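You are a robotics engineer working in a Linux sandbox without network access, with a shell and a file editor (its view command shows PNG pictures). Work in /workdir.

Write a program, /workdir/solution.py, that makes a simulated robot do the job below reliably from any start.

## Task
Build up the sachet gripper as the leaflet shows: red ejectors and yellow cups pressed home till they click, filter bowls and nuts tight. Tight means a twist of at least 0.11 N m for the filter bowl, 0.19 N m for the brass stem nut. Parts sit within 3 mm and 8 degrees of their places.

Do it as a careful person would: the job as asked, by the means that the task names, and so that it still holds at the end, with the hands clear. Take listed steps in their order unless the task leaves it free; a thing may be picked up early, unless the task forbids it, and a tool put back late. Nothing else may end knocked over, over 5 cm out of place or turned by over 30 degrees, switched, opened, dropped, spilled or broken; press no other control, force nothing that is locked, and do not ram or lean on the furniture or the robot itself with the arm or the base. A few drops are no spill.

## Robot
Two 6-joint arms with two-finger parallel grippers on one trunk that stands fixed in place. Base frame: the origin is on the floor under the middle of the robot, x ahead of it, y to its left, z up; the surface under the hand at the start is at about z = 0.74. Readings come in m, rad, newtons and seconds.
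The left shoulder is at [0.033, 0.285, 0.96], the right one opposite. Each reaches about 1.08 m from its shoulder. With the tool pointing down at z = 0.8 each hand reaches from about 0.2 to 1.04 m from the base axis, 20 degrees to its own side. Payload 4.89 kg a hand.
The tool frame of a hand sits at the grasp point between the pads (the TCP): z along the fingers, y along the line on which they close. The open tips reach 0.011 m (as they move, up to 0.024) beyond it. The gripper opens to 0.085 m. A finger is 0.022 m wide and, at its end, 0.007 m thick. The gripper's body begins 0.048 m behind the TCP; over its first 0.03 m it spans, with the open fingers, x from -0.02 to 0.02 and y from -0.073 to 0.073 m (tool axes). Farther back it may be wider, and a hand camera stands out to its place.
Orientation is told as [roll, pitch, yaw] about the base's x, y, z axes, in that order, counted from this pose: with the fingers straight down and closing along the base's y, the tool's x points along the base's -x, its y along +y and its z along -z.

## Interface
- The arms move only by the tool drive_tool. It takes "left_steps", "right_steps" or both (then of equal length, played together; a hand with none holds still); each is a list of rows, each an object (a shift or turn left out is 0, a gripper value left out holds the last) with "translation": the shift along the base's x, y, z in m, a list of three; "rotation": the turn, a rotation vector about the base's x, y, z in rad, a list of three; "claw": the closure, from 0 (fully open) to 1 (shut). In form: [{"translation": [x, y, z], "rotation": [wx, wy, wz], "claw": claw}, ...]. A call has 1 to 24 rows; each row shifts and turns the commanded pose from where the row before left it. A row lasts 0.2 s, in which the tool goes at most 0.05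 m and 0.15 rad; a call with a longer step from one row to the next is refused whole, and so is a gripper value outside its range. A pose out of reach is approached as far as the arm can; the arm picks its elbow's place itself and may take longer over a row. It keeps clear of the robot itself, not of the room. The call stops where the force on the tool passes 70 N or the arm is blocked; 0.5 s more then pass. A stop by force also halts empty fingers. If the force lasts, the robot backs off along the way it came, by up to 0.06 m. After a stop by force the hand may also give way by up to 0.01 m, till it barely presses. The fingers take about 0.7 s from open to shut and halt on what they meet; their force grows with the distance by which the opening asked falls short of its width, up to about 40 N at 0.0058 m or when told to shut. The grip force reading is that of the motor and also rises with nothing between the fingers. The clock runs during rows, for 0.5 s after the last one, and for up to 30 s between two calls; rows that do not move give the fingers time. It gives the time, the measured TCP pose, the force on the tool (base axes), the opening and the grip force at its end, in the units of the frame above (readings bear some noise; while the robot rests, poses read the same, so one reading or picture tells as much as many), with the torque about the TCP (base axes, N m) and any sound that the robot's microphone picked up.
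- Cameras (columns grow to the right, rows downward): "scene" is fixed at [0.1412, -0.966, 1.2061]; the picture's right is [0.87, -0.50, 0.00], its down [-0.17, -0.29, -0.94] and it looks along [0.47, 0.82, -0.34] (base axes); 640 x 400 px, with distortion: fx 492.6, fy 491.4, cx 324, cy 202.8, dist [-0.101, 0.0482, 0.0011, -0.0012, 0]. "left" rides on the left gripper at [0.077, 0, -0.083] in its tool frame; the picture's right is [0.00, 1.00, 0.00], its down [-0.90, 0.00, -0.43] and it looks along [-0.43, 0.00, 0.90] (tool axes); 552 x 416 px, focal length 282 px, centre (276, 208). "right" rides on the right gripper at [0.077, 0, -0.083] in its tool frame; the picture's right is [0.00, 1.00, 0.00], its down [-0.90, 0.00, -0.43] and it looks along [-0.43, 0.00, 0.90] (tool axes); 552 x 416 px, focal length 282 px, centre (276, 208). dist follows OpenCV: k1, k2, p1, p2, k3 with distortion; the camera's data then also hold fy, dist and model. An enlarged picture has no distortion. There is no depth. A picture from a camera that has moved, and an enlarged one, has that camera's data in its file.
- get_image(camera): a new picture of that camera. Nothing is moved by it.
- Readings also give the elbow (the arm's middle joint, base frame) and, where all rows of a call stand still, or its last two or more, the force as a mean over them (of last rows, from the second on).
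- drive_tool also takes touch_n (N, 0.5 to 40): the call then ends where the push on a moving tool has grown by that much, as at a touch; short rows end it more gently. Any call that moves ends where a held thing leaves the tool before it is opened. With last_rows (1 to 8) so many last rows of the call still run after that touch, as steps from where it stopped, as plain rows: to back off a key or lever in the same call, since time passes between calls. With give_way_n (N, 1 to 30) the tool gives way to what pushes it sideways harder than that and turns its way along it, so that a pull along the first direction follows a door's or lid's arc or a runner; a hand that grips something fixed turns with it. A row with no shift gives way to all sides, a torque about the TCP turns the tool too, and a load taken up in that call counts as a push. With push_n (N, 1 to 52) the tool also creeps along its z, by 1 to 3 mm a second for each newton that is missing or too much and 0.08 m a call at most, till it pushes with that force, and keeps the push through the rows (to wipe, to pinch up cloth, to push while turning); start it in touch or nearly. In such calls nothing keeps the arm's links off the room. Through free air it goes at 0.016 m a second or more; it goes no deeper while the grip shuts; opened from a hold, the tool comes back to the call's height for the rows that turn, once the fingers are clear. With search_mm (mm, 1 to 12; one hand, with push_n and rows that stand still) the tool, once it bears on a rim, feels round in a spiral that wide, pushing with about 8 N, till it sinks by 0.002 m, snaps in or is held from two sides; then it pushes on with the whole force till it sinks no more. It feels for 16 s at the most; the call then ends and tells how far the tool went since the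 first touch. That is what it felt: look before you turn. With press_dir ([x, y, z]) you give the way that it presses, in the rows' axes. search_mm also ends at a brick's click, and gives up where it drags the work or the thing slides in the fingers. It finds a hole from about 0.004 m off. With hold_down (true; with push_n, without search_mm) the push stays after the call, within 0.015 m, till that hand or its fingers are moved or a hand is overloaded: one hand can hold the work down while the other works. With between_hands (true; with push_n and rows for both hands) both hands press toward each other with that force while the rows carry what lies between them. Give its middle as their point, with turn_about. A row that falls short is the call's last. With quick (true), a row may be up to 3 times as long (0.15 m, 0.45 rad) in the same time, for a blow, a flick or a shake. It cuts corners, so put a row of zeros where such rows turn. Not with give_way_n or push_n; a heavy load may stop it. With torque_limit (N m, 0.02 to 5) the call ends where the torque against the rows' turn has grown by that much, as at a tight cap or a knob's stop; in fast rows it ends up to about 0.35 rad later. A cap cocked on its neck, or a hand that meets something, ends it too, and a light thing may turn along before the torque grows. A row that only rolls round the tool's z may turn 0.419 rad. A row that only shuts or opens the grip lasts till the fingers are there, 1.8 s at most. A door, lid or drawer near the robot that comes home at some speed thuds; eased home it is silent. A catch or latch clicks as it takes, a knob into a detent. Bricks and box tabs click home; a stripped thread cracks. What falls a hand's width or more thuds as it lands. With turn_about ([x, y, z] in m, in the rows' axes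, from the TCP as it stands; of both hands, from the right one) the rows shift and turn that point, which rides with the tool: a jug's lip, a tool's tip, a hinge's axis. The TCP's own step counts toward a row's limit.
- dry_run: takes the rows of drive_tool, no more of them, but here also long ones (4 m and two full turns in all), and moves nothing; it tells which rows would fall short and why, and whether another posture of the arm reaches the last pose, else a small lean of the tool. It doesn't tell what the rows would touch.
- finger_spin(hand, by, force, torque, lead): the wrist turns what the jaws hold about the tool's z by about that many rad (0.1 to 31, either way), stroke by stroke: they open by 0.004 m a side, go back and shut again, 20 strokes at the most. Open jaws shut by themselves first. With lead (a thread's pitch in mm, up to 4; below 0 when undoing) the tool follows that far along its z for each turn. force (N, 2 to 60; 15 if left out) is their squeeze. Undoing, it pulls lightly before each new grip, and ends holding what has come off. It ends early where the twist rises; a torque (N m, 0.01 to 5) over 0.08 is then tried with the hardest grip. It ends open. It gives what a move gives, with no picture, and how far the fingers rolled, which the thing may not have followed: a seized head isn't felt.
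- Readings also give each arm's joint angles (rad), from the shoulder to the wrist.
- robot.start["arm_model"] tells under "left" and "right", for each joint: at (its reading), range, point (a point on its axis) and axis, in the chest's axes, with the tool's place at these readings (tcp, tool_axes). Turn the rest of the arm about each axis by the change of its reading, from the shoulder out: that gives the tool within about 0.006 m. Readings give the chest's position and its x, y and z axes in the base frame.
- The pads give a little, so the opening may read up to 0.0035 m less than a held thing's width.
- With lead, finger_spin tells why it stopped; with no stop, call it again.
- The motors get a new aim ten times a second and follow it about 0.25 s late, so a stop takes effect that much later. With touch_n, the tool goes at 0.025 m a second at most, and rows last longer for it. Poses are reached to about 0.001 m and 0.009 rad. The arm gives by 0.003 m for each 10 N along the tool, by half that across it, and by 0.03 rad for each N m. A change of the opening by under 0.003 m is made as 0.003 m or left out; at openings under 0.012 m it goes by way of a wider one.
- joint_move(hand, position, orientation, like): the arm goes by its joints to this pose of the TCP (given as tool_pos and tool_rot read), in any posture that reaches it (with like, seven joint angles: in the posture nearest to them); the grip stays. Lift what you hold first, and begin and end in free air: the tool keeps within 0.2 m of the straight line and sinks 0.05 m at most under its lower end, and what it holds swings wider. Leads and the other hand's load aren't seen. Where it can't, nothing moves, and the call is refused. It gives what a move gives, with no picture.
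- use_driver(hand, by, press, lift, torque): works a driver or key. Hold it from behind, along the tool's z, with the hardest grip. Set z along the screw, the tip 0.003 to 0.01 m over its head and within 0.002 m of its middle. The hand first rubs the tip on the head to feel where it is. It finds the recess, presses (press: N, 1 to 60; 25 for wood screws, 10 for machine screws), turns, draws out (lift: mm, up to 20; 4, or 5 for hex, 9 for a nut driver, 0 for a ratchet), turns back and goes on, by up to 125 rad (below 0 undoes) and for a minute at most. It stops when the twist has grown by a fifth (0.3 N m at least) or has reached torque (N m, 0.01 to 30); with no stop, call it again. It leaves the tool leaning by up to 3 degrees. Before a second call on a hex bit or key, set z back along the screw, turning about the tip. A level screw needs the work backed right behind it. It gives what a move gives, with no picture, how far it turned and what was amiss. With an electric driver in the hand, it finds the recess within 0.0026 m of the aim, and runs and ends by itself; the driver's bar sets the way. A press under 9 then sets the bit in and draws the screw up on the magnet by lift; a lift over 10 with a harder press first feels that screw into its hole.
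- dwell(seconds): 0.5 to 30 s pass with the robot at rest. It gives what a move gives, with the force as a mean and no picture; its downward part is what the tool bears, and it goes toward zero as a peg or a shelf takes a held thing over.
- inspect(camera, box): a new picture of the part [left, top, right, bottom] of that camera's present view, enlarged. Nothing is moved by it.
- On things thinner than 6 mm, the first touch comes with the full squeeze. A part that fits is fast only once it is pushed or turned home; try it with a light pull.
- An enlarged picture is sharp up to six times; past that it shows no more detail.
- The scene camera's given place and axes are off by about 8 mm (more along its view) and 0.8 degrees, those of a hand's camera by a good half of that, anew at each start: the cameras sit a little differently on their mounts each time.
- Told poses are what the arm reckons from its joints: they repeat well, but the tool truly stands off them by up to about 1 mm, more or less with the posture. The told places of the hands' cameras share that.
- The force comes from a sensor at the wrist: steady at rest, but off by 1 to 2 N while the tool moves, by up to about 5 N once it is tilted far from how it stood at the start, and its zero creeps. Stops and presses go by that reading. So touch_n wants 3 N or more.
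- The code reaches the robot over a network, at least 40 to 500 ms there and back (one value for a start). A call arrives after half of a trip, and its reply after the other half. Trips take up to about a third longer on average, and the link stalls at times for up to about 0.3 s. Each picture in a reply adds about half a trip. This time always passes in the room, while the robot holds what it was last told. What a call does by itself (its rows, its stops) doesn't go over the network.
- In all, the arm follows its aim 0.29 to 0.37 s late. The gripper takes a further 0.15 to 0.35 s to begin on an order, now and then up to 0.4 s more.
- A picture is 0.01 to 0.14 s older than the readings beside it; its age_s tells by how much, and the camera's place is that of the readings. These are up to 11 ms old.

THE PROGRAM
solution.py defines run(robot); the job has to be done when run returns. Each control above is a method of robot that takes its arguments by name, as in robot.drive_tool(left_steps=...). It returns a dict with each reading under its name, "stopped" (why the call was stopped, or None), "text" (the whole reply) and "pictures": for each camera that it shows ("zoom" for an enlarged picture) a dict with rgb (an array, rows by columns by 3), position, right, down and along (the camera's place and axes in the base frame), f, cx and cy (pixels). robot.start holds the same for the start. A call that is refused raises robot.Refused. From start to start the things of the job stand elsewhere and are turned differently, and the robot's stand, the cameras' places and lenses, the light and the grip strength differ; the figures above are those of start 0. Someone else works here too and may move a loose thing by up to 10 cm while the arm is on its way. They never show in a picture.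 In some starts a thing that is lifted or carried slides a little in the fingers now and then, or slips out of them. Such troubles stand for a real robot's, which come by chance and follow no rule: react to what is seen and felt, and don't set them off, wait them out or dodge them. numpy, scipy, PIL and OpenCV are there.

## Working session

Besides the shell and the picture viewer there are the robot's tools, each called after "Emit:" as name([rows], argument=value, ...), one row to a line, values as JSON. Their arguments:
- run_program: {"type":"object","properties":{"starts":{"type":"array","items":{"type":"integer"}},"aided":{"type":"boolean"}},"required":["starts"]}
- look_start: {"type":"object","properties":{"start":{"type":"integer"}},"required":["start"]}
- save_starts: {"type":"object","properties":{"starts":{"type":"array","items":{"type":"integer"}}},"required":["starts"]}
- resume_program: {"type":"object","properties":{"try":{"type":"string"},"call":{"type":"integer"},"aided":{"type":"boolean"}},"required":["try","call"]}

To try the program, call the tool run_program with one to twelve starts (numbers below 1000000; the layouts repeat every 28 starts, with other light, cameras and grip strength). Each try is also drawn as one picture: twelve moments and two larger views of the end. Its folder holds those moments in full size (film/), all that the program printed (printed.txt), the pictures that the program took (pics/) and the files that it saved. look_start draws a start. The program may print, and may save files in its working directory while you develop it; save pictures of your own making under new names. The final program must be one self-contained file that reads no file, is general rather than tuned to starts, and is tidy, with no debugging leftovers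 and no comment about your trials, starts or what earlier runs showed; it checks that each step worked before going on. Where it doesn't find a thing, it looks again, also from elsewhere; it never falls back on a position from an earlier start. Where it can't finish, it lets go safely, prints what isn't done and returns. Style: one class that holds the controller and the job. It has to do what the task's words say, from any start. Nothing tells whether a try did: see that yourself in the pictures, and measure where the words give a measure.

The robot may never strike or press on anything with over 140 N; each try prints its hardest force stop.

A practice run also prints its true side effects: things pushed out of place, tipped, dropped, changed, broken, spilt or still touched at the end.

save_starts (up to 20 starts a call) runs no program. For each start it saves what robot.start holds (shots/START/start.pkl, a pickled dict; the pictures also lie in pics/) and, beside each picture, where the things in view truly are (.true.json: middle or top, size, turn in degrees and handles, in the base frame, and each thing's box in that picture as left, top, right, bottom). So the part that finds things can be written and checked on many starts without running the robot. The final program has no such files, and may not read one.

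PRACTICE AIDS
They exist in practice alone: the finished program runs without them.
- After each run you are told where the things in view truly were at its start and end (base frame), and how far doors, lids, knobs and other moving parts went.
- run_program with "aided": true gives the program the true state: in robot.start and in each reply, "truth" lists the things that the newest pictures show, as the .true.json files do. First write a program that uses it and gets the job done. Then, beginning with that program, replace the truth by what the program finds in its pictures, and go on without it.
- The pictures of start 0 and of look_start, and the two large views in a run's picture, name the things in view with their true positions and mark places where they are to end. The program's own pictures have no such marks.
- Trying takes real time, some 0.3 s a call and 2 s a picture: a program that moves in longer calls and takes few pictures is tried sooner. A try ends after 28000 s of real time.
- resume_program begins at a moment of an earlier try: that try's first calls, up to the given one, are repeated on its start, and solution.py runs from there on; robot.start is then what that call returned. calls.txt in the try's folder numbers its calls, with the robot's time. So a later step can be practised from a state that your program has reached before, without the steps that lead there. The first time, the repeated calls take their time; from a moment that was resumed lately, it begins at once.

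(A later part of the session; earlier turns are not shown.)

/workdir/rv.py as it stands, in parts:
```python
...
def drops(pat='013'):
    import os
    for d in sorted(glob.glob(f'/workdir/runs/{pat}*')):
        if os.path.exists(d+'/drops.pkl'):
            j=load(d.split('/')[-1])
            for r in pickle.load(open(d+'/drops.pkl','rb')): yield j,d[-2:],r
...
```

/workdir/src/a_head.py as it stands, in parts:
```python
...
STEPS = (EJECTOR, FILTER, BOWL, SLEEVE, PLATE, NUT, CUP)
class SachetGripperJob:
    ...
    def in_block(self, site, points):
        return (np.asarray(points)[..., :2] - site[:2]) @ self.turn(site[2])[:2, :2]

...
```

```bash
cd /workdir && cat src/g_job.py dev.py x_drop.py rv.py off.py
```

```text
    # ------------------------------------------------------- taking and carrying

    def carried(self):
        """Foot and axes of the load in the base frame."""
        axes = self.axes(self.load.hand)
        return self.tcp(self.load.hand) + axes @ self.load.foot, axes @ self.load.axes

    def holds(self, hand, kind):
        return abs(self.gap(hand) - 2 * kind.radius) < 0.003

    def look_at(self, hand, part, span=0.004):
        """Measures a part again in a close picture; True if it is there as expected."""
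        kind = part.kind
        view = self.close_up(hand, self.body(kind, part.foot, part.axes))
        seen = self.measure(view, kind, part.place, span=span)
        self.trace("look", view, seen, seen.foot - part.foot)
        if seen.quality < 0.5 or seen.cover < 0.3 or np.linalg.norm(seen.foot - part.foot) > 0.005:
            return False
        vars(part).update(vars(seen))
        return True

    def way_out(self, hand, part):
        """The shift that brings a part out from under the block's edge."""
        rim = self.shell(self.body(part.kind, part.foot, part.axes))
        others = [self.shell(self.body(other.kind, other.foot, other.axes))[:, :2]
                  for other in self.loose if other is not part]
        others = KDTree(np.vstack(others + [np.zeros((1, 2))]))
        for length in np.arange(0, 0.08, 0.005):
            shifts = [length * self.turn(angle)[:, 0] for angle in np.arange(16) * np.pi / 8]
            rooms = [min(self.block_distance(hand, rim + shift).min(),
                         others.query((rim + shift)[:, :2])[0].min() + 0.002 + 0.01 * (length == 0))
                     for shift in shifts]
            if max(rooms) > 0.005:
                return shifts[np.argmax(rooms)]
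        return np.zeros(3)

    def pick(self, hand, part):
        """Looks at the part from above, takes it and lifts it clear; False if that failed."""
        kind = part.kind
        grasp = self.plan_grasp(hand, part)
        if grasp is None:
            self.forget(part)
            return False
        over = self.within_reach(hand, np.r_[part.foot[:2], HOVER + 0.01])
        self.travel(hand, over, grasp.yaw, gap=OPEN)
        part.worth = 0.0
        self.note(self.photograph(hand))
        if part.worth == 0 or not any(other is part for other in self.loose):
            self.forget(part)
            return False
        grasp = self.plan_grasp(hand, part)
        self.trace("grasp", hand, part, grasp)
        if grasp is None:
            return False
        if grasp.pitch or abs(grasp.yaw - self.yaw(hand)) > 0.1 \
                or np.linalg.norm((grasp.start - self.tcp(hand))[:2]) > 0.004:
            self.travel(hand, grasp.start, grasp.yaw, grasp.pitch, grasp.gap)
        back = -grasp.along * (kind.height - kind.grip + 0.012)
        self.move(hand, part.foot + grasp.offset + back, yaw=grasp.yaw, gap=grasp.gap)
        if self.look_at(hand, part):
            yaw = grasp.yaw + (self.wrap(part.place[2] - grasp.yaw, np.pi) if kind is PLATE else 0)
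            aim = part.foot + grasp.offset
            if not self.move(hand, aim, yaw=yaw, step=0.01, touch_n=6).stopped:
                self.drive(hand, [self.claw(0)])
                if self.holds(hand, kind):
                    return self.lift(hand, part, grasp)
                self.drive(hand, [self.claw(grasp.gap)])
        self.move(hand, grasp.start)
        return False

    def lift(self, hand, part, grasp):
        kind, axes = part.kind, self.axes(hand)
        foot = axes.T @ (part.foot - self.tcp(hand)) * [1, 0, 1]
        self.load = SimpleNamespace(hand=hand, kind=kind, pitch=grasp.pitch, foot=foot,
                                    axes=axes.T @ part.axes, source=part.foot, first=None)
        self.load.first = self.in_hand()
        self.forget(part)
        shift = np.zeros(3) if grasp.pitch else self.way_out(hand, part)
        at = self.tcp(hand)
        if shift.any():
            self.move(hand, at + 0.004 * UP, at + 0.004 * UP + shift, step=0.01)
        self.move(hand, at + shift + grasp.along * (CLEAR - part.foot[2]) / grasp.along[2],
                  step=0.03)
        return True

    def in_hand(self):
        """How the load sits between the fingers: shift along x and z, and lean."""
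        load = self.load
        view = self.close_up(load.hand, self.body(load.kind, *self.carried()))

        def pose(p):
            lean = self.turn(0, p[2])
            middle = load.foot + load.axes[:, 2] * load.kind.height / 2
            foot = middle + lean @ (load.foot - middle) + [p[0], p[3], p[1]]
            return view.tcp + view.axes @ foot, view.axes @ lean @ load.axes

        sit, quality = self.fit(view, self.score(view, load.kind), self.shapes(load.kind), pose,
                                np.zeros(4), np.array([0.003, 0.003, 0.1, 0.002]))
        self.trace("in hand", view, load, sit, quality)
        return sit, quality

    def let_go(self):
        hand, kind = self.load.hand, self.load.kind
        self.load = None
        self.drive(hand, [self.claw(2 * kind.radius + 0.01)])

    def withdraw(self, hand):
        along = self.axes(hand)[:, 2] if self.pitch[hand] else -UP
        rise = max(HOVER - self.tcp(hand)[2], 0)
        self.move(hand, self.tcp(hand) + along * rise / along[2])

    def bring(self, foot, yaw=None, **options):
        """Moves the load's foot to that place."""
        load = self.load
        yaw = self.yaw(load.hand) if yaw is None else yaw
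        point = foot - self.turn(yaw, load.pitch) @ DOWN @ load.foot
        return self.move(load.hand, point, yaw=yaw, pitch=load.pitch, **options)

    def carry(self, place, yaw):
        load = self.load
        point = np.r_[place[:2], CLEAR] - self.turn(yaw, load.pitch) @ DOWN @ load.foot
        return self.travel(load.hand, point, yaw, load.pitch)

    def set_down(self, index):
        """Stands the load on a free spot of the bench, to be taken afresh."""
        hand, kind = self.load.hand, self.load.kind
        for spot in self.free_spots(hand, kind, index)[:60]:
            cost, yaw = self.plan_release(hand, spot, np.arange(24) * np.pi / 12)
            if cost < 1.5:
                break
        else:
            raise self.GiveUp("no free place on the bench")
        self.carry(spot, yaw)
        self.bring(spot + 0.012 * UP, yaw, step=0.03)
        self.bring(spot - 0.004 * UP, yaw, step=0.003, touch_n=3.5)
        foot = np.r_[self.carried()[0][:2], BENCH]
        self.let_go()
        self.withdraw(hand)
        self.loose.append(SimpleNamespace(kind=kind, place=foot[:2], foot=foot, axes=np.eye(3),
                                          sure=1.0, worth=0.0))

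    # ------------------------------------------------------------------ fitting

    def height(self):
        """The load's foot above the deck."""
        return self.carried()[0][2] - DECK

    def press(self, force, rows, **options):
        return self.drive(self.load.hand, [{}] * rows, push_n=force, **options)

    def enter(self, place, yaw):
        """Lowers the load into or onto its counterpart, feeling for the way where it bears."""
        kind = self.load.kind
        above = np.r_[place[:2], DECK + kind.entry + 0.005]
        self.bring(above, yaw, step=0.03)
        if np.linalg.norm(self.carried()[0][:2] - place[:2]) > 0.0005:
            self.bring(above, yaw)
        for attempt in range(3):
            aim = np.r_[self.carried()[0][:2] if attempt else place[:2], DECK + kind.rest - 0.004]
            self.bring(aim, yaw, step=0.005, touch_n=4)
            if kind.rest > kind.seat and not kind.lead:
                self.press(12, 6)
            self.trace("enter", kind.name, round(self.height() - kind.rest, 4))
            if self.height() < kind.rest + (0.002 if kind.seat == kind.rest or kind.lead else -0.001):
                return True
            if attempt < 2:
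                self.press(9, 3, search_mm=3 + 2 * attempt)
        return False

    def snap_home(self):
        kind = self.load.kind
        for force in (27, 32, 38):
            if "snap" in self.press(force, 8).text:
                self.trace("snap", round(self.height() - kind.seat, 4))
                return True
        return False

    def screw_home(self, place):
        """Runs the load down its thread in long strokes, then tightens it slowly."""
        hand, kind = self.load.hand, self.load.kind
        width, grip = 2 * kind.radius, self.tcp(hand)[2] - self.carried()[0][2]
        free_run = (kind.rest - kind.seat) / kind.lead * 2 * np.pi
        top = self.heading(hand, place) + WRIST

        def regrip(yaw, turned, squeeze):
            self.roll(hand, yaw - self.yaw(hand), 0.41, [self.claw(width + 0.008)])
            level = DECK + max(kind.rest - kind.lead * turned / (2 * np.pi), kind.seat) + grip
            shift = np.r_[place[:2], level] - self.tcp(hand)
            level_out = Rotation.from_matrix(self.turn(yaw) @ DOWN @ self.axes(hand).T).as_rotvec()
            self.drive(hand, [{"translation": shift.tolist(), "rotation": level_out.tolist()},
                              self.claw(squeeze)])

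        turned, seated = 0.0, False
        while not seated and turned < free_run + 4 * np.pi:
            regrip(top, turned + WRIST * (turned > 0), width - 0.0035)
            pushing = {"push_n": 4} if turned == 0 else {}
            seated = self.roll(hand, -2 * WRIST, 0.41, torque_limit=0.08, **pushing).stopped
            turned += top - self.yaw(hand)
            self.trace("stroke", round(turned, 2), round(free_run, 2))
        if not seated:
            return False
        regrip(min(self.yaw(hand) + 1.5, top), np.inf, 0)
        return bool(self.roll(hand, -1.4, 0.06, torque_limit=kind.torque).stopped)

    def is_fitted(self, hand, kind, index):
        foot = self.station(hand, kind, index)
        guess = np.r_[foot[:2], self.site(hand)[2] + np.pi / 2] if kind is PLATE else foot[:2]
        view = self.close_up(hand, self.body(kind, *self.standing(foot[2])(guess)))
        seen = self.measure(view, kind, guess, foot[2], self.fingers(view))
        self.trace("fitted", view, seen, seen.foot - foot)
        return True

    def fit_part(self, index):
        """Takes the load to its station and makes it fast there."""
        hand, kind = self.load.hand, self.load.kind
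        place = self.station(hand, kind, index)
        yaws = np.arange(24) * np.pi / 12
        if kind is PLATE:
            askew = self.wrap(np.arctan2(*self.carried()[1][1::-1, 0]) - self.yaw(hand), np.pi)
            yaws = self.site(hand)[2] + np.array([0.5, -0.5]) * np.pi - 0 * askew
        yaw = self.plan_release(hand, place, yaws)[1]
        if self.load.pitch or yaw is None:
            self.set_down(index)
            return
        self.carry(place, yaw)
        if not self.holds(hand, kind):
            raise self.GiveUp("lost it")
        self.in_hand()
        if not self.enter(place, yaw):
            raise self.GiveUp("did not enter")
        if kind.lead:
            fast = self.screw_home(place)
        else:
            fast = kind.rest == kind.seat or self.snap_home()
        self.let_go()
        self.withdraw(hand)
        if not fast:
            raise self.GiveUp("not fast")
        if self.is_fitted(hand, kind, index):
            self.done.append((kind, index))

    def search(self, kind):
        """Looks over the bench, from closer by and from other sides, till such a part shows."""
        site = self.site("right")
        for yaw, height in ((0.0, 1.02), (1.57, 0.98), (-1.57, 0.98)):
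            for x, y in ((0.1, 0), (0.1, 0.25), (-0.18, 0.25), (-0.18, 0), (-0.18, -0.3), (0.1, -0.3)):
                point = np.r_[site[:2] + [x, y], height]
                hand = "left" if point[1] > 0.03 else "right"
                self.travel(hand, self.within_reach(hand, point), yaw, gap=OPEN)
                self.note(self.photograph(hand))
                if any(part.kind is kind for part in self.loose):
                    return
        raise self.GiveUp(f"no {kind.name} was found")

    def missing(self, kind):
        return [index for index in ((0,) if kind is PLATE else (-1, 0, 1))
                if (kind, index) not in self.done]

    def run(self):
        try:
            self.survey()
            for kind in STEPS:
                for _ in range(16):
                    if not self.missing(kind):
                        break
                    if not any(part.kind is kind for part in self.loose):
                        self.search(kind)
                    part, hand, index = self.choose(kind, self.missing(kind))
                    if self.pick(hand, part):
                        self.fit_part(index)
                if self.missing(kind):
                    raise self.GiveUp(f"too many failed tries with a {kind.name}")
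            self.park(self.active)
        except self.GiveUp as reason:
            print("Stopped:", reason)


def run(robot):
    SachetGripperJob(robot).run()


# ---- practice-only tracing ----
import pickle, time, traceback
np.set_printoptions(precision=4, suppress=True, linewidth=200)
class Spy:
    def __init__(s, robot, say):
        s.r = robot; s.start = robot.start; s.Refused = robot.Refused; s.say = say; s.n = 0
    def __getattr__(s, name):
        def f(**k):
            r = getattr(s.r, name)(**k); s.n += 1
            if 'time' in r:
                h = 'left' if 'left_steps' in k or k.get('hand') == 'left' else 'right'
                o = {a: b for a, b in k.items() if not a.endswith('_steps')}
                extra = [l for l in r['text'].split('\n') if not l.startswith(('time', 'left_', 'right_', 'chest', 'left joints', 'right joints'))]
                s.say(f"  . {h[0]} n={len(k.get(h+'_steps',[]))} {o or ''} p={r[h+'_tool_pos']} r={r[h+'_tool_rot']} F={r[h+'_wrist_force']} Mz={r[h+'_moment'][2]} g={r[h+'_finger_gap']}/{r[h+'_gripper_force']} {'; '.join(extra)[:230]}")
            return r
        return f
class Dev(SachetGripperJob):
    def __init__(s, robot):
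        s.out = open('log.txt', 'w'); s.saved = []; s.t0 = time.time()
        super().__init__(Spy(robot, s.say))
    def say(s, t):
        s.out.write(f"[{s.robot.n} {s.state['time']:.0f}s] {t}\n"); s.out.flush()
    def view(s, hand, picture):
        v = super().view(hand, picture); v.id = None
        if picture is not s.robot.start['pictures'][hand] or s.robot.n == 0:
            v.id = len(s.saved)
            s.saved.append(dict(hand=hand, n=s.robot.n, png=cv2.imencode('.jpg', picture['rgb'], [1, 97])[1], pic={k: x for k, x in picture.items() if k != 'rgb'},
                                tcp=v.tcp, axes=v.axes, gap=v.gap, done=[(STEPS.index(k), i) for k, i in s.done], tags=[]))
        return v
    def trace(s, tag, *a):
        if tag == 'candidate': return
        def show(x):
            if isinstance(x, SimpleNamespace):
                if hasattr(x, 'rgb'): return f'v{x.id}'
                return '{' + ' '.join(f"{k}={v.name if k=='kind' else np.round(v,4) if isinstance(v,(float,np.ndarray)) else v}" for k, v in vars(x).items()
                                      if k in ('kind', 'foot', 'quality', 'cover', 'spill', 'shown', 'sure', 'cost', 'room', 'yaw', 'pitch', 'gap', 'lying')) + '}'
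            return str(np.round(x, 4) if isinstance(x, float) else x)
        if a and isinstance(a[0], SimpleNamespace) and hasattr(a[0], 'rgb') and a[0].id is not None:
            o = a[1]
            s.saved[a[0].id]['tags'].append(dict(tag=tag, kind=STEPS.index(o.kind), foot=o.foot.copy(), axes=o.axes.copy(), rest=a[2:]))
        s.say(tag + ' ' + ' '.join(show(x) for x in a))
    def survey(s):
        super().survey()
        s.say('loose ' + '; '.join(f"{p.kind.name[:9]} {p.foot[:2].round(3)} {p.sure:.2f}" for p in s.loose))
        s.say(f'leaflet {s.leaflet[[0,-1]].ravel() if len(s.leaflet) else None} clutter {len(s.clutter)}')
def run(robot):
    j = Dev(robot)
    try: TEST(j)
    except Exception: j.say(traceback.format_exc()); print('CRASH')
    j.say(f'real {time.time()-j.t0:.0f}')
    pickle.dump(dict(views=j.saved, mount=j.mount, tint=j.tint, sites=j.sites, leaflet=j.leaflet, clutter=j.clutter), open('views.pkl', 'wb'))
    print('done', len(j.done))
def TEST(j): j.run()
NM={'ejector cartridge':EJECTOR,'filter element':FILTER,'filter bowl':BOWL,'spacer sleeve':SLEEVE,'backing plate':PLATE,'brass stem nut':NUT,'bellows cup':CUP}
def things(r):
    t=r.get('truth') or []
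    if isinstance(t,dict): t=t.get('things',t)
    return [x for x in t if x['name'] in NM]
def TEST(j):
    j.survey(); j.clutter=j.clutter[:0]
    rng=np.random.default_rng(int(abs(j.robot.start['left_tool_pos'][0])*1e6))
    raw=j.robot.r; rec=[]
    for kind in (EJECTOR,FILTER,BOWL,SLEEVE,NUT,CUP,PLATE):
        r=raw.get_image(camera='scene'); before=things(r)
        ps=[p for p in j.loose if p.kind is kind and any(NM[t['name']] is kind and np.linalg.norm(p.foot[:2]-t['centre'][:2])<0.008 for t in before)]
        if not ps: continue
        part=ps[rng.integers(len(ps))]; hand='left' if part.foot[1]>-0.05 else 'right'
        if not j.pick(hand,part): continue
        a=j.tcp(hand); b=j.station(hand,kind,0 if kind is PLATE else rng.integers(-1,2)); b[2]=a[2]
        n=int(np.ceil(np.linalg.norm(b-a)/0.048)); rows=[{'translation':((b-a)/n).tolist()} for _ in range(n)]+[{} for _ in range(5)]
        k=int(rng.integers(0,n+1)) if rng.random()<0.6 else max(n-int(rng.integers(2,5)),0)
        rows[k]=dict(rows[k],**j.claw(2*kind.radius+0.012))
        j.drive(hand,rows); j.load=None; raw.dwell(seconds=2)
        first=len(j.saved); seen=[]
        for p in (a,b):
            j.travel(hand,j.within_reach(hand,np.r_[p[:2],1.0]),gap=OPEN)
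            r=raw.get_image(camera=hand); j.view(hand,r['pictures'][hand]); seen+=things(r)
        seen+=things(raw.get_image(camera='scene'))
        new=[t for t in seen if NM[t['name']] is kind and not any(NM[o['name']] is kind and np.linalg.norm(np.array(o['centre'])-t['centre'])<0.001 for o in before)
             and not any(p.kind is kind and np.linalg.norm(p.foot[:2]-t['centre'][:2])<0.006 for p in j.loose)]
        j.say(f"DROP {kind.name} from {a[:2]} to {b[:2]} row {k}/{n} -> {[np.round(t['centre'],4) for t in new[:1]]}")
        if not new or new[0]['centre'][2]<0.7: continue
        c=np.array(new[0]['centre']); over=j.within_reach(hand,np.r_[c[:2],HOVER+0.02])
        for roll in (-2.0,0.0,2.0):
            j.travel(hand,over,j.heading(hand,over)+roll,gap=OPEN)
            j.close_up(hand,j.cylinder(0.13 if kind is PLATE else 0.05,-0.02,0.04)+c)
        rec.append(dict(kind=STEPS.index(kind),first=first,truth=new[0],hand=hand,all=seen,loose=[(STEPS.index(p.kind),p.foot,p.axes) for p in j.loose]))
    pickle.dump(rec,open('drops.pkl','wb'))
"""offline replay of the views of a run"""
from off import *
def load(run):
    d=pickle.load(open((glob.glob(f'/workdir/runs/{run}/views.pkl') or glob.glob(f'/workdir/runs/{run}*/views.pkl'))[0],'rb'))
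    j=job(shot(0)); j.mount=d['mount']; j.tint=d['tint']; j.sites=d['sites']; j.leaflet=d['leaflet']; j.clutter=d['clutter']
    j.d=d
    return j
def getview(j,i):
    s=j.d['views'][i]; rgb=cv2.imdecode(s['png'],1); pic=dict(s['pic'],rgb=rgb)
    v=j.view(s['hand'],pic); v.tcp=s['tcp']; v.axes=s['axes']; v.gap=s['gap']; v.tags=s['tags']; v.n=s['n']; v.id=i
    j.done=[(STEPS[k],x) for k,x in s['done']]
    return v
def draw(j,v,solids,col=(255,0,255),im=None):
    im=v.picture['rgb'].copy() if im is None else im
    for s in solids:
        cv2.polylines(im,[cv2.convexHull((j.project(v,s)*8).astype(np.int32))],True,col,1,cv2.LINE_AA,3)
    return im
def sheet(ims,cols,out,scale=1.0):
    ims=[cv2.resize(i,(int(552*scale),int(416*scale)),interpolation=cv2.INTER_AREA) for i in ims]
    while len(ims)%cols: ims.append(np.zeros_like(ims[0]))
    cv2.imwrite(out,np.vstack([np.hstack(ims[i:i+cols]) for i in range(0,len(ims),cols)])[...,::-1])
if __name__=='__main__':
    import sys
    j=load(sys.argv[1]); ims=[]
    for i in sys.argv[4:]:
        v=getview(j,int(i)); im=v.picture['rgb'].copy(); cv2.putText(im,f'v{i}',(4,22),0,0.8,(255,255,0),2); ims.append(im)
    sheet(ims,int(sys.argv[2]),'pics/m.png',float(sys.argv[3]))
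def drops(pat='013'):
    import os
    for d in sorted(glob.glob(f'/workdir/runs/{pat}*')):
        if os.path.exists(d+'/drops.pkl'):
            j=load(d.split('/')[-1])
            for r in pickle.load(open(d+'/drops.pkl','rb')): yield j,d[-2:],r
def crop(j,v,c,half,size=200,im=None):
    u=j.project(v,np.array(c)); s=int(2*half/j.pixel_size(v,np.array(c)))
    return cv2.resize(cv2.getRectSubPix(v.picture['rgb'] if im is None else im,(s,s),tuple(map(float,u))),(size,size),interpolation=cv2.INTER_AREA)
def tiles(T,cols,out='/workdir/pics/m.png'):
    T=list(T)
    while len(T)%cols: T.append(np.zeros_like(T[0]))
    cv2.imwrite(out,np.vstack([np.hstack(T[i:i+cols]) for i in range(0,len(T),cols)])[...,::-1])
"""offline helpers"""
import pickle,numpy as np,cv2,glob,json,types,time
np.set_printoptions(precision=4,suppress=True,linewidth=170)
src=''.join(open(f).read() for f in sorted(glob.glob('/workdir/src/*.py')))
exec(compile(src,'sol','exec'))
class Job(SachetGripperJob):
    def trace(s,*a):
        s.log.append(a)
def job(start):
    j=Job(types.SimpleNamespace(start=start)); j.log=[]; return j
def shot(s): return pickle.load(open(f'/workdir/shots/{s}/start.pkl','rb'))
NAMES={'ejector cartridge':EJECTOR,'filter element':FILTER,'filter bowl':BOWL,'spacer sleeve':SLEEVE,'backing plate':PLATE,'brass stem nut':NUT,'bellows cup':CUP}
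```

View /workdir/start0/pics/000_scene.png

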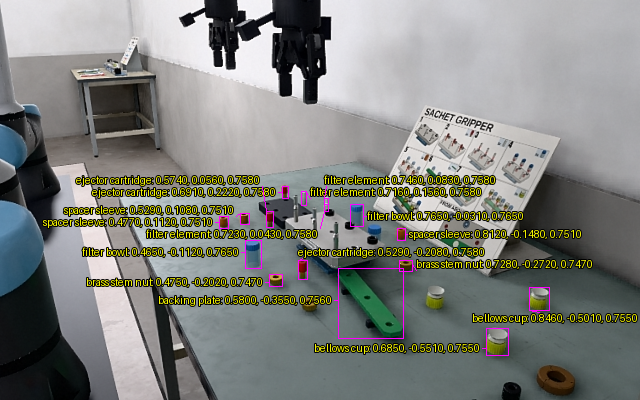

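```bash
cd /workdir && cat t9.py t10.py t11.py t12.py slides.py; nproc; free -g; ls runs; python3 -c "
from rv import *
n=0
for j,s,r in drops():
    t=r['truth']; site=j.sites['right']
    print(n,s,STEPS[r['kind']].name[:14].ljust(14),r['hand'][0],np.round(t['centre'],4),'blk',np.round(j.in_block(site,np.array(t['centre'])),3),{k:v for k,v in t.items() if k in('size','yaw','tilt')}); n+=1
"
```

```text
from rv import *
import os
for d in sorted(glob.glob('runs/013*')):
    if not os.path.exists(d+'/drops.pkl'): continue
    j=load(d[5:])
    print(d[5:], ' | '.join(f"{STEPS[r['kind']].name.split()[-1][:5]} {j.in_block(j.site('right'),r['truth']['centre']).round(2)} z{(r['truth']['centre'][2]-BENCH)*1e3:.0f} t{r['truth'].get('tilt')}" for r in pickle.load(open(d+'/drops.pkl','rb'))))
from rv import *
rows={k:[] for k in range(7)}
for j,s,r in drops():
    v=getview(j,r['first']+3); im=crop(j,v,r['truth']['centre'],0.13 if r['kind']==4 else 0.036,210)
    cv2.putText(im,f"{s} t{r['truth']['tilt']}",(2,14),0,0.5,(255,255,0)); rows[r['kind']].append(im)
tiles([im for k in rows for im in rows[k]+[np.zeros((210,210,3),'u1')]*(8-len(rows[k]))],8)
from rv import *
T=[]
for j,s,r in drops():
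    if (s,r['kind']) in (('58',1),('65',1),('57',3),('58',6),('56',5),('63',2),('57',0),('63',1)):
        for k in (2,3,4):
            v=getview(j,r['first']+k); im=crop(j,v,r['truth']['centre'],0.03 if r['kind']==2 else 0.022,280)
            cv2.putText(im,f"{s} t{r['truth']['tilt']}",(2,14),0,0.5,(255,255,0)); T.append(im)
tiles(T,6)
from rv import *
import sys
R={k:[] for k in range(7)}
for d in sorted(glob.glob('runs/01[012]*')):
    j=load(d[5:]); V=j.d['views']; last=None
    for i,s in enumerate(V):
        for t in s['tags']:
            if t['tag']=='look': last=None
            if t['tag']=='in hand':
                k=STEPS[t['kind']]; p=t['rest'][0]; lean=j.turn(0,p[2]); mid=t['foot']+t['axes'][:,2]*k.height/2
                foot=mid+lean@(t['foot']-mid)+[p[0],p[3],p[1]]; pts=j.shapes(k)[0][0]@(lean@t['axes']).T+foot
                q=(pts-LENS)@LENS_AXES; vv=q[:,1]/q[:,2]*((mid-LENS)@LENS_AXES)[2]; e=np.array([vv.min(),vv.max()])*1e3
                if last is None: last=e
                else: R[t['kind']].append((*(e-last),d[5:],i))
for k in R:
    a=np.array([r[:2] for r in R[k]]); print(STEPS[k].name,len(a),a.mean(0),a.std(0),[(round(r[0],1),round(r[1],1),r[2][4:],r[3]) for r in R[k] if max(abs(r[0]),abs(r[1]))>0.9][:8])
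import re,sys,glob,numpy as np
np.set_printoptions(precision=1,suppress=True,linewidth=200)
for d in sorted(glob.glob(f'runs/{sys.argv[1]}*')):
    print(d); last=None; 
    for l in open(d+'/log.txt'):
        m=re.match(r'\[(\d+) .*?\] in hand (v\d+) \{kind=(.*?) pitch=(\S+) .*\} \[(.*)\] (\S+)',l)
        if '] grasp' in l: last=None
        if m:
            v=np.array(m[5].split(),float)*[1e3,1e3,57.3,1e3]
            if last is None: last=(v,m[2],float(m[6]))
            else: cur=f"{m[1]} {m[3][:10]:10s} {last[1]} {m[2]} first {last[0]} q={last[2]:.2f} diff {v-last[0]} q={float(m[6]):.2f}"; dd=v-last[0]; shown=False
        m=re.match(r'\[(\d+) .*?\] enter .* (\S+)$',l)
        if m and not shown:
            shown=True
            if float(m[2])>0.001 or abs(dd[0])>1.5 or abs(dd[1])>2.5 or abs(dd[2])>5: print('  ',cur,'enter',m[2])
2
               total        used        free      shared  buff/cache   available
Mem:               3           0           3           0           0           3
Swap:              0           0           0
002_start1
003_start0
004_start0
005_start0
006_start0
007_start0
009_start0
010_start0
011_start1
011_start11
011_start13
011_start5
012_start28
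012_start29
012_start30
012_start31
012_start32
012_start34
012_start35
012_start36
012_start37
012_start38
012_start40
012_start41
013_start56
013_start57
013_start58
013_start59
013_start60
013_start62
013_start63
013_start65
0 56 ejector        l [0.571 0.05  0.748] blk [-0.056  0.201] {'size': [0.016, 0.016, 0.036], 'yaw': -150.0, 'tilt': 90}
1 56 filter element l [0.695 0.018 0.746] blk [0.068 0.169] {'size': [0.012, 0.012, 0.036], 'yaw': 105.0, 'tilt': 90}
2 56 filter bowl    r [ 0.538 -0.094  0.755] blk [-0.089  0.057] {'size': [0.029, 0.029, 0.05], 'yaw': 134.0, 'tilt': 90}
3 56 spacer sleeve  r [ 0.805 -0.068  0.751] blk [0.178 0.083] {'size': [0.02, 0.019, 0.022], 'yaw': 35.0, 'tilt': 0}
4 56 stem nut       r [ 0.477 -0.134  0.747] blk [-0.15   0.017] {'size': [0.026, 0.025, 0.014], 'yaw': 152.0, 'tilt': 180}
5 56 cup            r [ 0.597 -0.193  0.81 ] blk [-0.03  -0.042] {'size': [0.028, 0.028, 0.03], 'yaw': 25.0, 'tilt': 0}
6 56 backing plate  r [ 0.584 -0.164  0.859] blk [-0.043 -0.013] {'size': [0.216, 0.034, 0.008], 'yaw': -101.0, 'tilt': 0}
7 57 ejector        r [ 0.588 -0.018  0.751] blk [0.059 0.033] {'size': [0.016, 0.016, 0.036], 'yaw': -23.0, 'tilt': 102}
8 57 filter element l [0.57  0.035 0.813] blk [0.041 0.086] {'size': [0.012, 0.012, 0.036], 'yaw': 83.0, 'tilt': 0}
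9 57 filter bowl    l [ 0.728 -0.304  0.765] blk [ 0.2   -0.252] {'size': [0.029, 0.029, 0.05], 'yaw': -174.0, 'tilt': 180}
10 57 spacer sleeve  l [0.375 0.081 0.75 ] blk [-0.154  0.132] {'size': [0.02, 0.019, 0.022], 'yaw': 78.0, 'tilt': 90}
11 57 stem nut       r [ 0.687 -0.139  0.747] blk [ 0.159 -0.087] {'size': [0.026, 0.025, 0.014], 'yaw': -102.0, 'tilt': 0}
12 57 backing plate  r [ 0.487 -0.226  0.744] blk [-0.041 -0.175] {'size': [0.216, 0.034, 0.008], 'yaw': -57.0, 'tilt': 0}
13 58 ejector        l [ 0.523 -0.113  0.748] blk [-0.104 -0.063] {'size': [0.016, 0.016, 0.036], 'yaw': 80.0, 'tilt': 90}
14 58 filter element l [0.727 0.231 0.746] blk [0.1   0.281] {'size': [0.012, 0.012, 0.036], 'yaw': 163.0, 'tilt': 90}
15 58 filter bowl    l [0.613 0.049 0.809] blk [-0.014  0.099] {'size': [0.029, 0.029, 0.05], 'yaw': 122.0, 'tilt': 89}
16 58 spacer sleeve  l [ 0.561 -0.055  0.751] blk [-0.066 -0.005] {'size': [0.02, 0.019, 0.022], 'yaw': 11.0, 'tilt': 0}
17 58 stem nut       r [ 0.644 -0.064  0.802] blk [ 0.017 -0.014] {'size': [0.026, 0.025, 0.014], 'yaw': -6.0, 'tilt': 0}
18 58 cup            r [ 0.54  -0.08   0.754] blk [-0.087 -0.03 ] {'size': [0.028, 0.028, 0.03], 'yaw': -69.0, 'tilt': 92}
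19 58 backing plate  r [ 0.614 -0.272  0.756] blk [-0.013 -0.222] {'size': [0.216, 0.034, 0.008], 'yaw': -49.0, 'tilt': 14}
20 59 ejector        l [0.353 0.127 0.748] blk [-0.175  0.177] {'size': [0.016, 0.016, 0.036], 'yaw': 91.0, 'tilt': 90}
21 59 filter element l [0.452 0.152 0.746] blk [-0.076  0.202] {'size': [0.012, 0.012, 0.036], 'yaw': 81.0, 'tilt': 90}
22 59 filter bowl    l [ 0.567 -0.091  0.81 ] blk [ 0.039 -0.041] {'size': [0.029, 0.029, 0.05], 'yaw': -154.0, 'tilt': 90}
23 59 stem nut       r [0.445 0.005 0.747] blk [-0.083  0.055] {'size': [0.026, 0.025, 0.014], 'yaw': -165.0, 'tilt': 0}
24 59 cup            r [0.536 0.084 0.755] blk [0.008 0.134] {'size': [0.028, 0.028, 0.03], 'yaw': -14.0, 'tilt': 180}
25 59 backing plate  r [ 0.37  -0.06   0.744] blk [-0.158 -0.01 ] {'size': [0.216, 0.034, 0.008], 'yaw': -96.0, 'tilt': 0}
26 60 ejector        l [0.685 0.279 0.758] blk [0.057 0.379] {'size': [0.016, 0.016, 0.036], 'yaw': -149.0, 'tilt': 0}
27 60 filter element l [ 0.545 -0.037  0.758] blk [-0.083  0.063] {'size': [0.012, 0.012, 0.036], 'yaw': -68.0, 'tilt': 0}
28 60 filter bowl    l [ 0.703 -0.286  0.755] blk [ 0.075 -0.186] {'size': [0.029, 0.029, 0.05], 'yaw': 30.0, 'tilt': 90}
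29 60 spacer sleeve  l [0.577 0.084 0.751] blk [-0.051  0.184] {'size': [0.02, 0.019, 0.022], 'yaw': 76.0, 'tilt': 0}
30 60 stem nut       r [ 0.435 -0.034  0.747] blk [-0.193  0.066] {'size': [0.026, 0.025, 0.014], 'yaw': -78.0, 'tilt': 0}
31 60 cup            r [ 0.487 -0.168  0.754] blk [-0.141 -0.068] {'size': [0.028, 0.028, 0.03], 'yaw': 140.0, 'tilt': 90}
32 60 backing plate  r [ 0.645 -0.111  0.805] blk [ 0.017 -0.011] {'size': [0.216, 0.034, 0.008], 'yaw': -90.0, 'tilt': 20}
33 62 ejector        r [ 0.59  -0.286  0.813] blk [ 0.012 -0.086] {'size': [0.016, 0.016, 0.036], 'yaw': 67.0, 'tilt': 0}
34 62 filter element r [ 0.589 -0.125  0.801] blk [0.011 0.075] {'size': [0.012, 0.012, 0.036], 'yaw': -116.0, 'tilt': 90}
35 62 spacer sleeve  r [ 0.543 -0.18   0.806] blk [-0.035  0.02 ] {'size': [0.02, 0.019, 0.022], 'yaw': -64.0, 'tilt': 0}
36 62 stem nut       r [ 0.518 -0.302  0.747] blk [-0.06  -0.102] {'size': [0.026, 0.025, 0.014], 'yaw': -79.0, 'tilt': 180}
37 62 backing plate  r [ 0.448 -0.383  0.751] blk [-0.13  -0.183] {'size': [0.216, 0.034, 0.008], 'yaw': -107.0, 'tilt': 176}
38 63 ejector        r [ 0.641 -0.229  0.748] blk [ 0.113 -0.079] {'size': [0.016, 0.016, 0.036], 'yaw': -93.0, 'tilt': 90}
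39 63 filter element r [ 0.596 -0.192  0.746] blk [ 0.068 -0.042] {'size': [0.012, 0.012, 0.036], 'yaw': -90.0, 'tilt': 90}
40 63 filter bowl    r [0.381 0.139 0.754] blk [-0.147  0.289] {'size': [0.029, 0.029, 0.05], 'yaw': 174.0, 'tilt': 90}
41 63 spacer sleeve  l [ 0.534 -0.015  0.75 ] blk [0.006 0.135] {'size': [0.02, 0.019, 0.022], 'yaw': 20.0, 'tilt': 90}
42 63 stem nut       r [ 0.736 -0.364  0.747] blk [ 0.208 -0.214] {'size': [0.026, 0.025, 0.014], 'yaw': -55.0, 'tilt': 0}
43 63 cup            r [ 0.502 -0.345  0.755] blk [-0.026 -0.195] {'size': [0.028, 0.028, 0.03], 'yaw': 44.0, 'tilt': 0}
44 63 backing plate  r [ 0.421 -0.28   0.744] blk [-0.107 -0.13 ] {'size': [0.216, 0.034, 0.008], 'yaw': -85.0, 'tilt': 0}
45 65 ejector        r [ 0.609 -0.319  0.803] blk [ 0.031 -0.068] {'size': [0.016, 0.016, 0.036], 'yaw': 127.0, 'tilt': 90}
46 65 filter element l [ 0.603 -0.232  0.801] blk [0.025 0.019] {'size': [0.012, 0.012, 0.036], 'yaw': 173.0, 'tilt': 90}
47 65 filter bowl    r [ 0.699 -0.487  0.754] blk [ 0.122 -0.236] {'size': [0.029, 0.029, 0.05], 'yaw': 83.0, 'tilt': 90}
48 65 spacer sleeve  r [ 0.344 -0.3    0.75 ] blk [-0.234 -0.05 ] {'size': [0.02, 0.019, 0.022], 'yaw': -89.0, 'tilt': 90}
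49 65 stem nut       r [ 0.501 -0.255  0.747] blk [-0.077 -0.004] {'size': [0.026, 0.025, 0.014], 'yaw': -28.0, 'tilt': 0}
50 65 cup            r [ 0.713 -0.342  0.754] blk [ 0.135 -0.091] {'size': [0.028, 0.028, 0.03], 'yaw': -136.0, 'tilt': 90}
51 65 backing plate  r [ 0.557 -0.448  0.744] blk [-0.02  -0.197] {'size': [0.216, 0.034, 0.008], 'yaw': -142.0, 'tilt': 0}
```

```bash
cd /workdir && python3 t10.py && echo ok
```

```text
ok
```

View /workdir/pics/m.png

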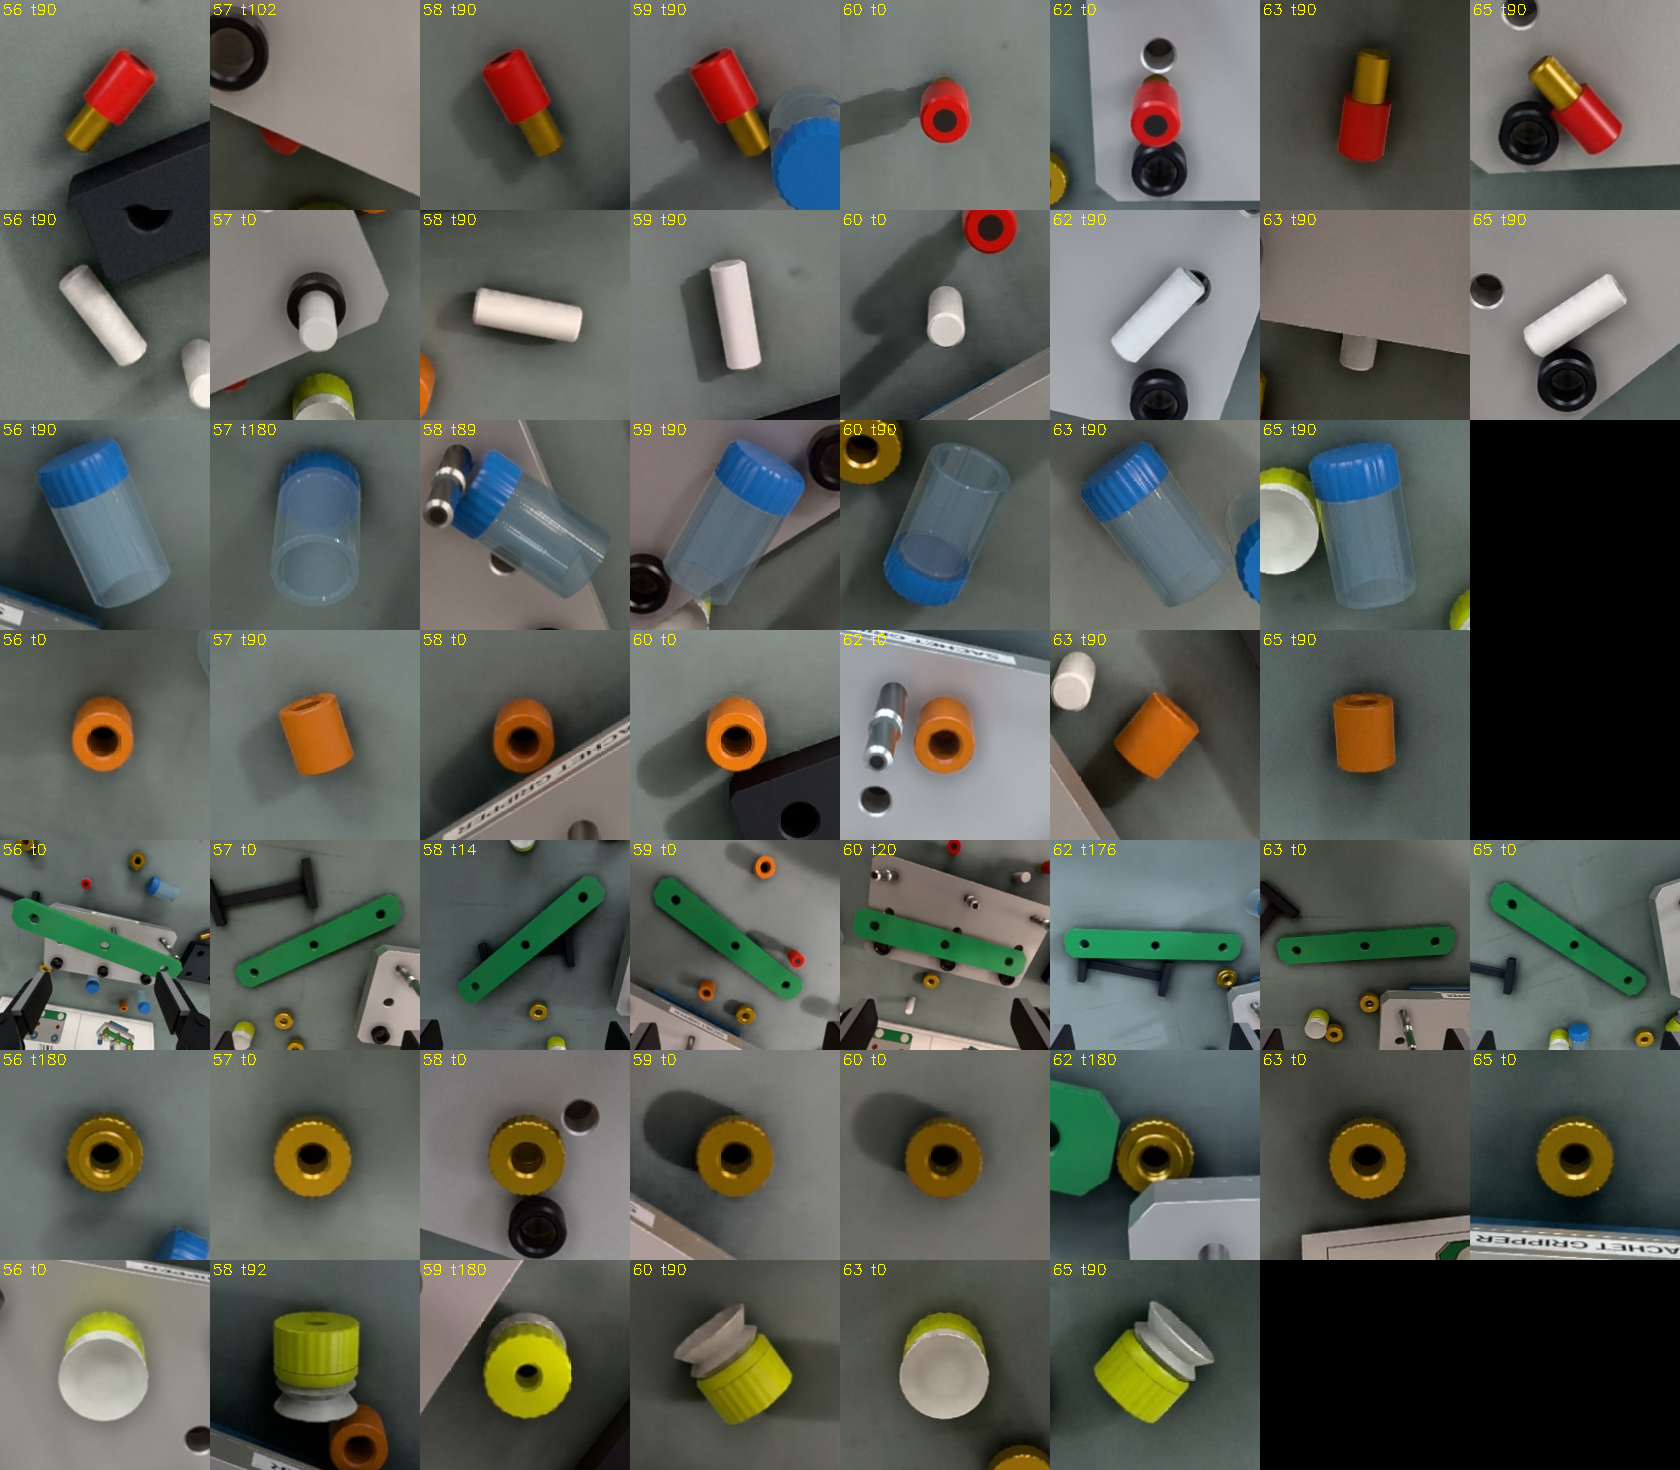

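```bash
cd /workdir && for r in 011_start1 012_start29 012_start30 012_start35 012_start37; do echo "== $r"; n=$(grep -n "left the tool" runs/$r/log.txt | head -1 | cut -d: -f1); sed -n "$((n-3)),$((n+1))p" runs/$r/log.txt | cut -c1-230; done; cat x_stat.py; ls runs/012_start29
```

```text
== 011_start1
[307 483s]   . l n=1  p=[0.6686, 0.1905, 0.7699] r=[-0.002, 0.005, -1.396] F=[0.1, -0.5, -0.3] Mz=0.01 g=0.0191/30.7 
[308 484s] in hand v81 {kind=spacer sleeve pitch=0.0 foot=[0.     0.     0.0299]} [ 0.0002 -0.0001 -0.0579  0.0002] 0.9412
[309 484s]   . l n=5  p=[0.6681, 0.1908, 0.9144] r=[0.005, -0.002, -1.397] F=[0.8, -0.2, -0.9] Mz=-0.01 g=0.0191/30.9 
[310 486s]   . l n=5  p=[0.5393, 0.08, 0.9151] r=[0.003, 0.0, -0.963] F=[0.4, -0.5, 0.5] Mz=0.0 g=0.0/23.5 heard: thud; stopped in row 4 (left hand): the held thing left the tool; the commanded pose is now the measured one
[311 488s]   . l n=2  p=[0.4863, 0.0347, 0.9147] r=[0.003, 0.0, -0.786] F=[0.9, 0.5, -0.4] Mz=0.0 g=0.0/23.4 
== 012_start29
[86 113s]   . l n=3 {'touch_n': 6} p=[0.6649, -0.0989, 0.7849] r=[-0.002, -0.004, 0.003] F=[-0.1, 0.0, 0.4] Mz=-0.01 g=0.0336/0.0 
[87 115s]   . l n=1  p=[0.6649, -0.0989, 0.7849] r=[-0.002, -0.004, 0.003] F=[-0.2, 0.1, 0.4] Mz=0.0 g=0.0161/40.6 
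[88 116s] in hand v28 {kind=ejector pitch=0.0 foot=[0.0002 0.     0.0449]} [-0.0017  0.0013 -0.0829  0.0003] 0.9143
[89 116s]   . l n=5  p=[0.6645, -0.0989, 0.9279] r=[0.004, -0.004, 0.004] F=[0.1, -0.2, -0.8] Mz=-0.01 g=0.0/33.2 stopped in row 5 (left hand): the held thing left the tool; the commanded pose is now the measured one
[90 118s]   . l n=3  p=[0.5272, -0.1354, 0.9296] r=[-0.002, -0.002, 0.0] F=[0.2, 0.0, 0.0] Mz=0.01 g=0.0/32.6 
== 012_start30
[64 78s]   . l n=3 {'touch_n': 6} p=[0.3811, 0.202, 0.7845] r=[-0.003, 0.0, -0.346] F=[0.5, -0.4, 0.3] Mz=0.02 g=0.0343/0.1 
[65 80s]   . l n=1  p=[0.3811, 0.202, 0.7845] r=[-0.003, -0.002, -0.346] F=[0.3, -0.2, 0.3] Mz=0.01 g=0.016/40.4 
[66 82s] in hand v23 {kind=ejector pitch=0.0 foot=[ 0.0005 -0.      0.0445]} [-0.0004 -0.0007 -0.1555 -0.    ] 0.9265
[67 82s]   . l n=5  p=[0.381, 0.2024, 0.9297] r=[0.002, 0.002, -0.346] F=[0.6, -0.1, -0.3] Mz=0.0 g=0.0/30.1 heard: thud; stopped in row 5 (left hand): the held thing left the tool; the commanded pose is now the measured one
[68 84s]   . l n=8  p=[0.628, -0.0515, 0.9292] r=[0.005, 0.002, -0.263] F=[0.5, -0.3, 0.1] Mz=0.01 g=0.0/30.0 
== 012_start35
[105 132s]   . l n=1  p=[0.7061, -0.1146, 0.7851] r=[-0.007, -0.002, 0.0] F=[0.3, -0.2, 0.4] Mz=0.0 g=0.016/33.1 
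[106 134s] in hand v33 {kind=ejector pitch=0.0 foot=[-0.      0.      0.0451]} [-0.0008 -0.     -0.1152  0.0002] 0.913
[107 134s]   . l n=5  p=[0.7064, -0.1146, 0.9301] r=[0.0, 0.004, 0.0] F=[0.8, 0.3, -0.9] Mz=-0.01 g=0.016/33.7 
[108 136s]   . l n=4  p=[0.5276, -0.1499, 0.9299] r=[0.0, 0.002, 0.0] F=[0.6, 0.0, -0.2] Mz=0.0 g=0.0/26.3 stopped in row 4 (left hand): the held thing left the tool; the commanded pose is now the measured one
[109 137s]   . l n=1  p=[0.5277, -0.1497, 0.9452] r=[0.0, 0.004, 0.0] F=[0.3, 0.0, -0.7] Mz=-0.01 g=0.0/26.8 
== 012_start37
[449 882s]   . r n=1  p=[0.4362, -0.2659, 0.768] r=[-0.004, 0.0, 0.178] F=[0.0, 0.3, -1.0] Mz=0.0 g=0.0285/31.1 
[450 884s] in hand v103 {kind=cup pitch=0.0 foot=[-0.0004  0.      0.028 ]} [ 0.0006 -0.      0.0384  0.0001] 0.84
[451 884s]   . r n=5  p=[0.436, -0.2662, 0.9121] r=[-0.004, 0.0, 0.178] F=[-0.9, 0.4, -1.4] Mz=-0.01 g=0.0285/30.2 
[452 887s]   . r n=3  p=[0.5358, -0.1643, 0.9132] r=[0.003, 0.002, 0.26] F=[-0.5, 0.2, -0.8] Mz=0.01 g=0.0/25.2 heard: thud; stopped in row 3 (right hand): the held thing left the tool; the commanded pose is now the measured one
[453 888s]   . r n=1  p=[0.5357, -0.1647, 0.9451] r=[0.005, 0.002, 0.26] F=[-0.1, 0.3, -0.5] Mz=0.0 g=0.0/25.1 
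def TEST(j):
    j.run()
    if len(j.done) < 19 and j.load is not None:
        hand = j.load.hand; a = j.load.source; b = j.tcp(hand)
        for p in (a, (a + b) / 2, b):
            for z in (1.03, 0.93):
                j.travel(hand, j.within_reach(hand, np.r_[p[:2], z]), gap=OPEN); j.photograph(hand)
calls.txt
film
film.png
log.txt
pics
printed.txt
solution.py
views.pkl
```

```bash
cd /workdir && python3 rv.py 012_start32 4 0.75 0 1 2 3 4 5 6 7
```

```text
(no output)
```

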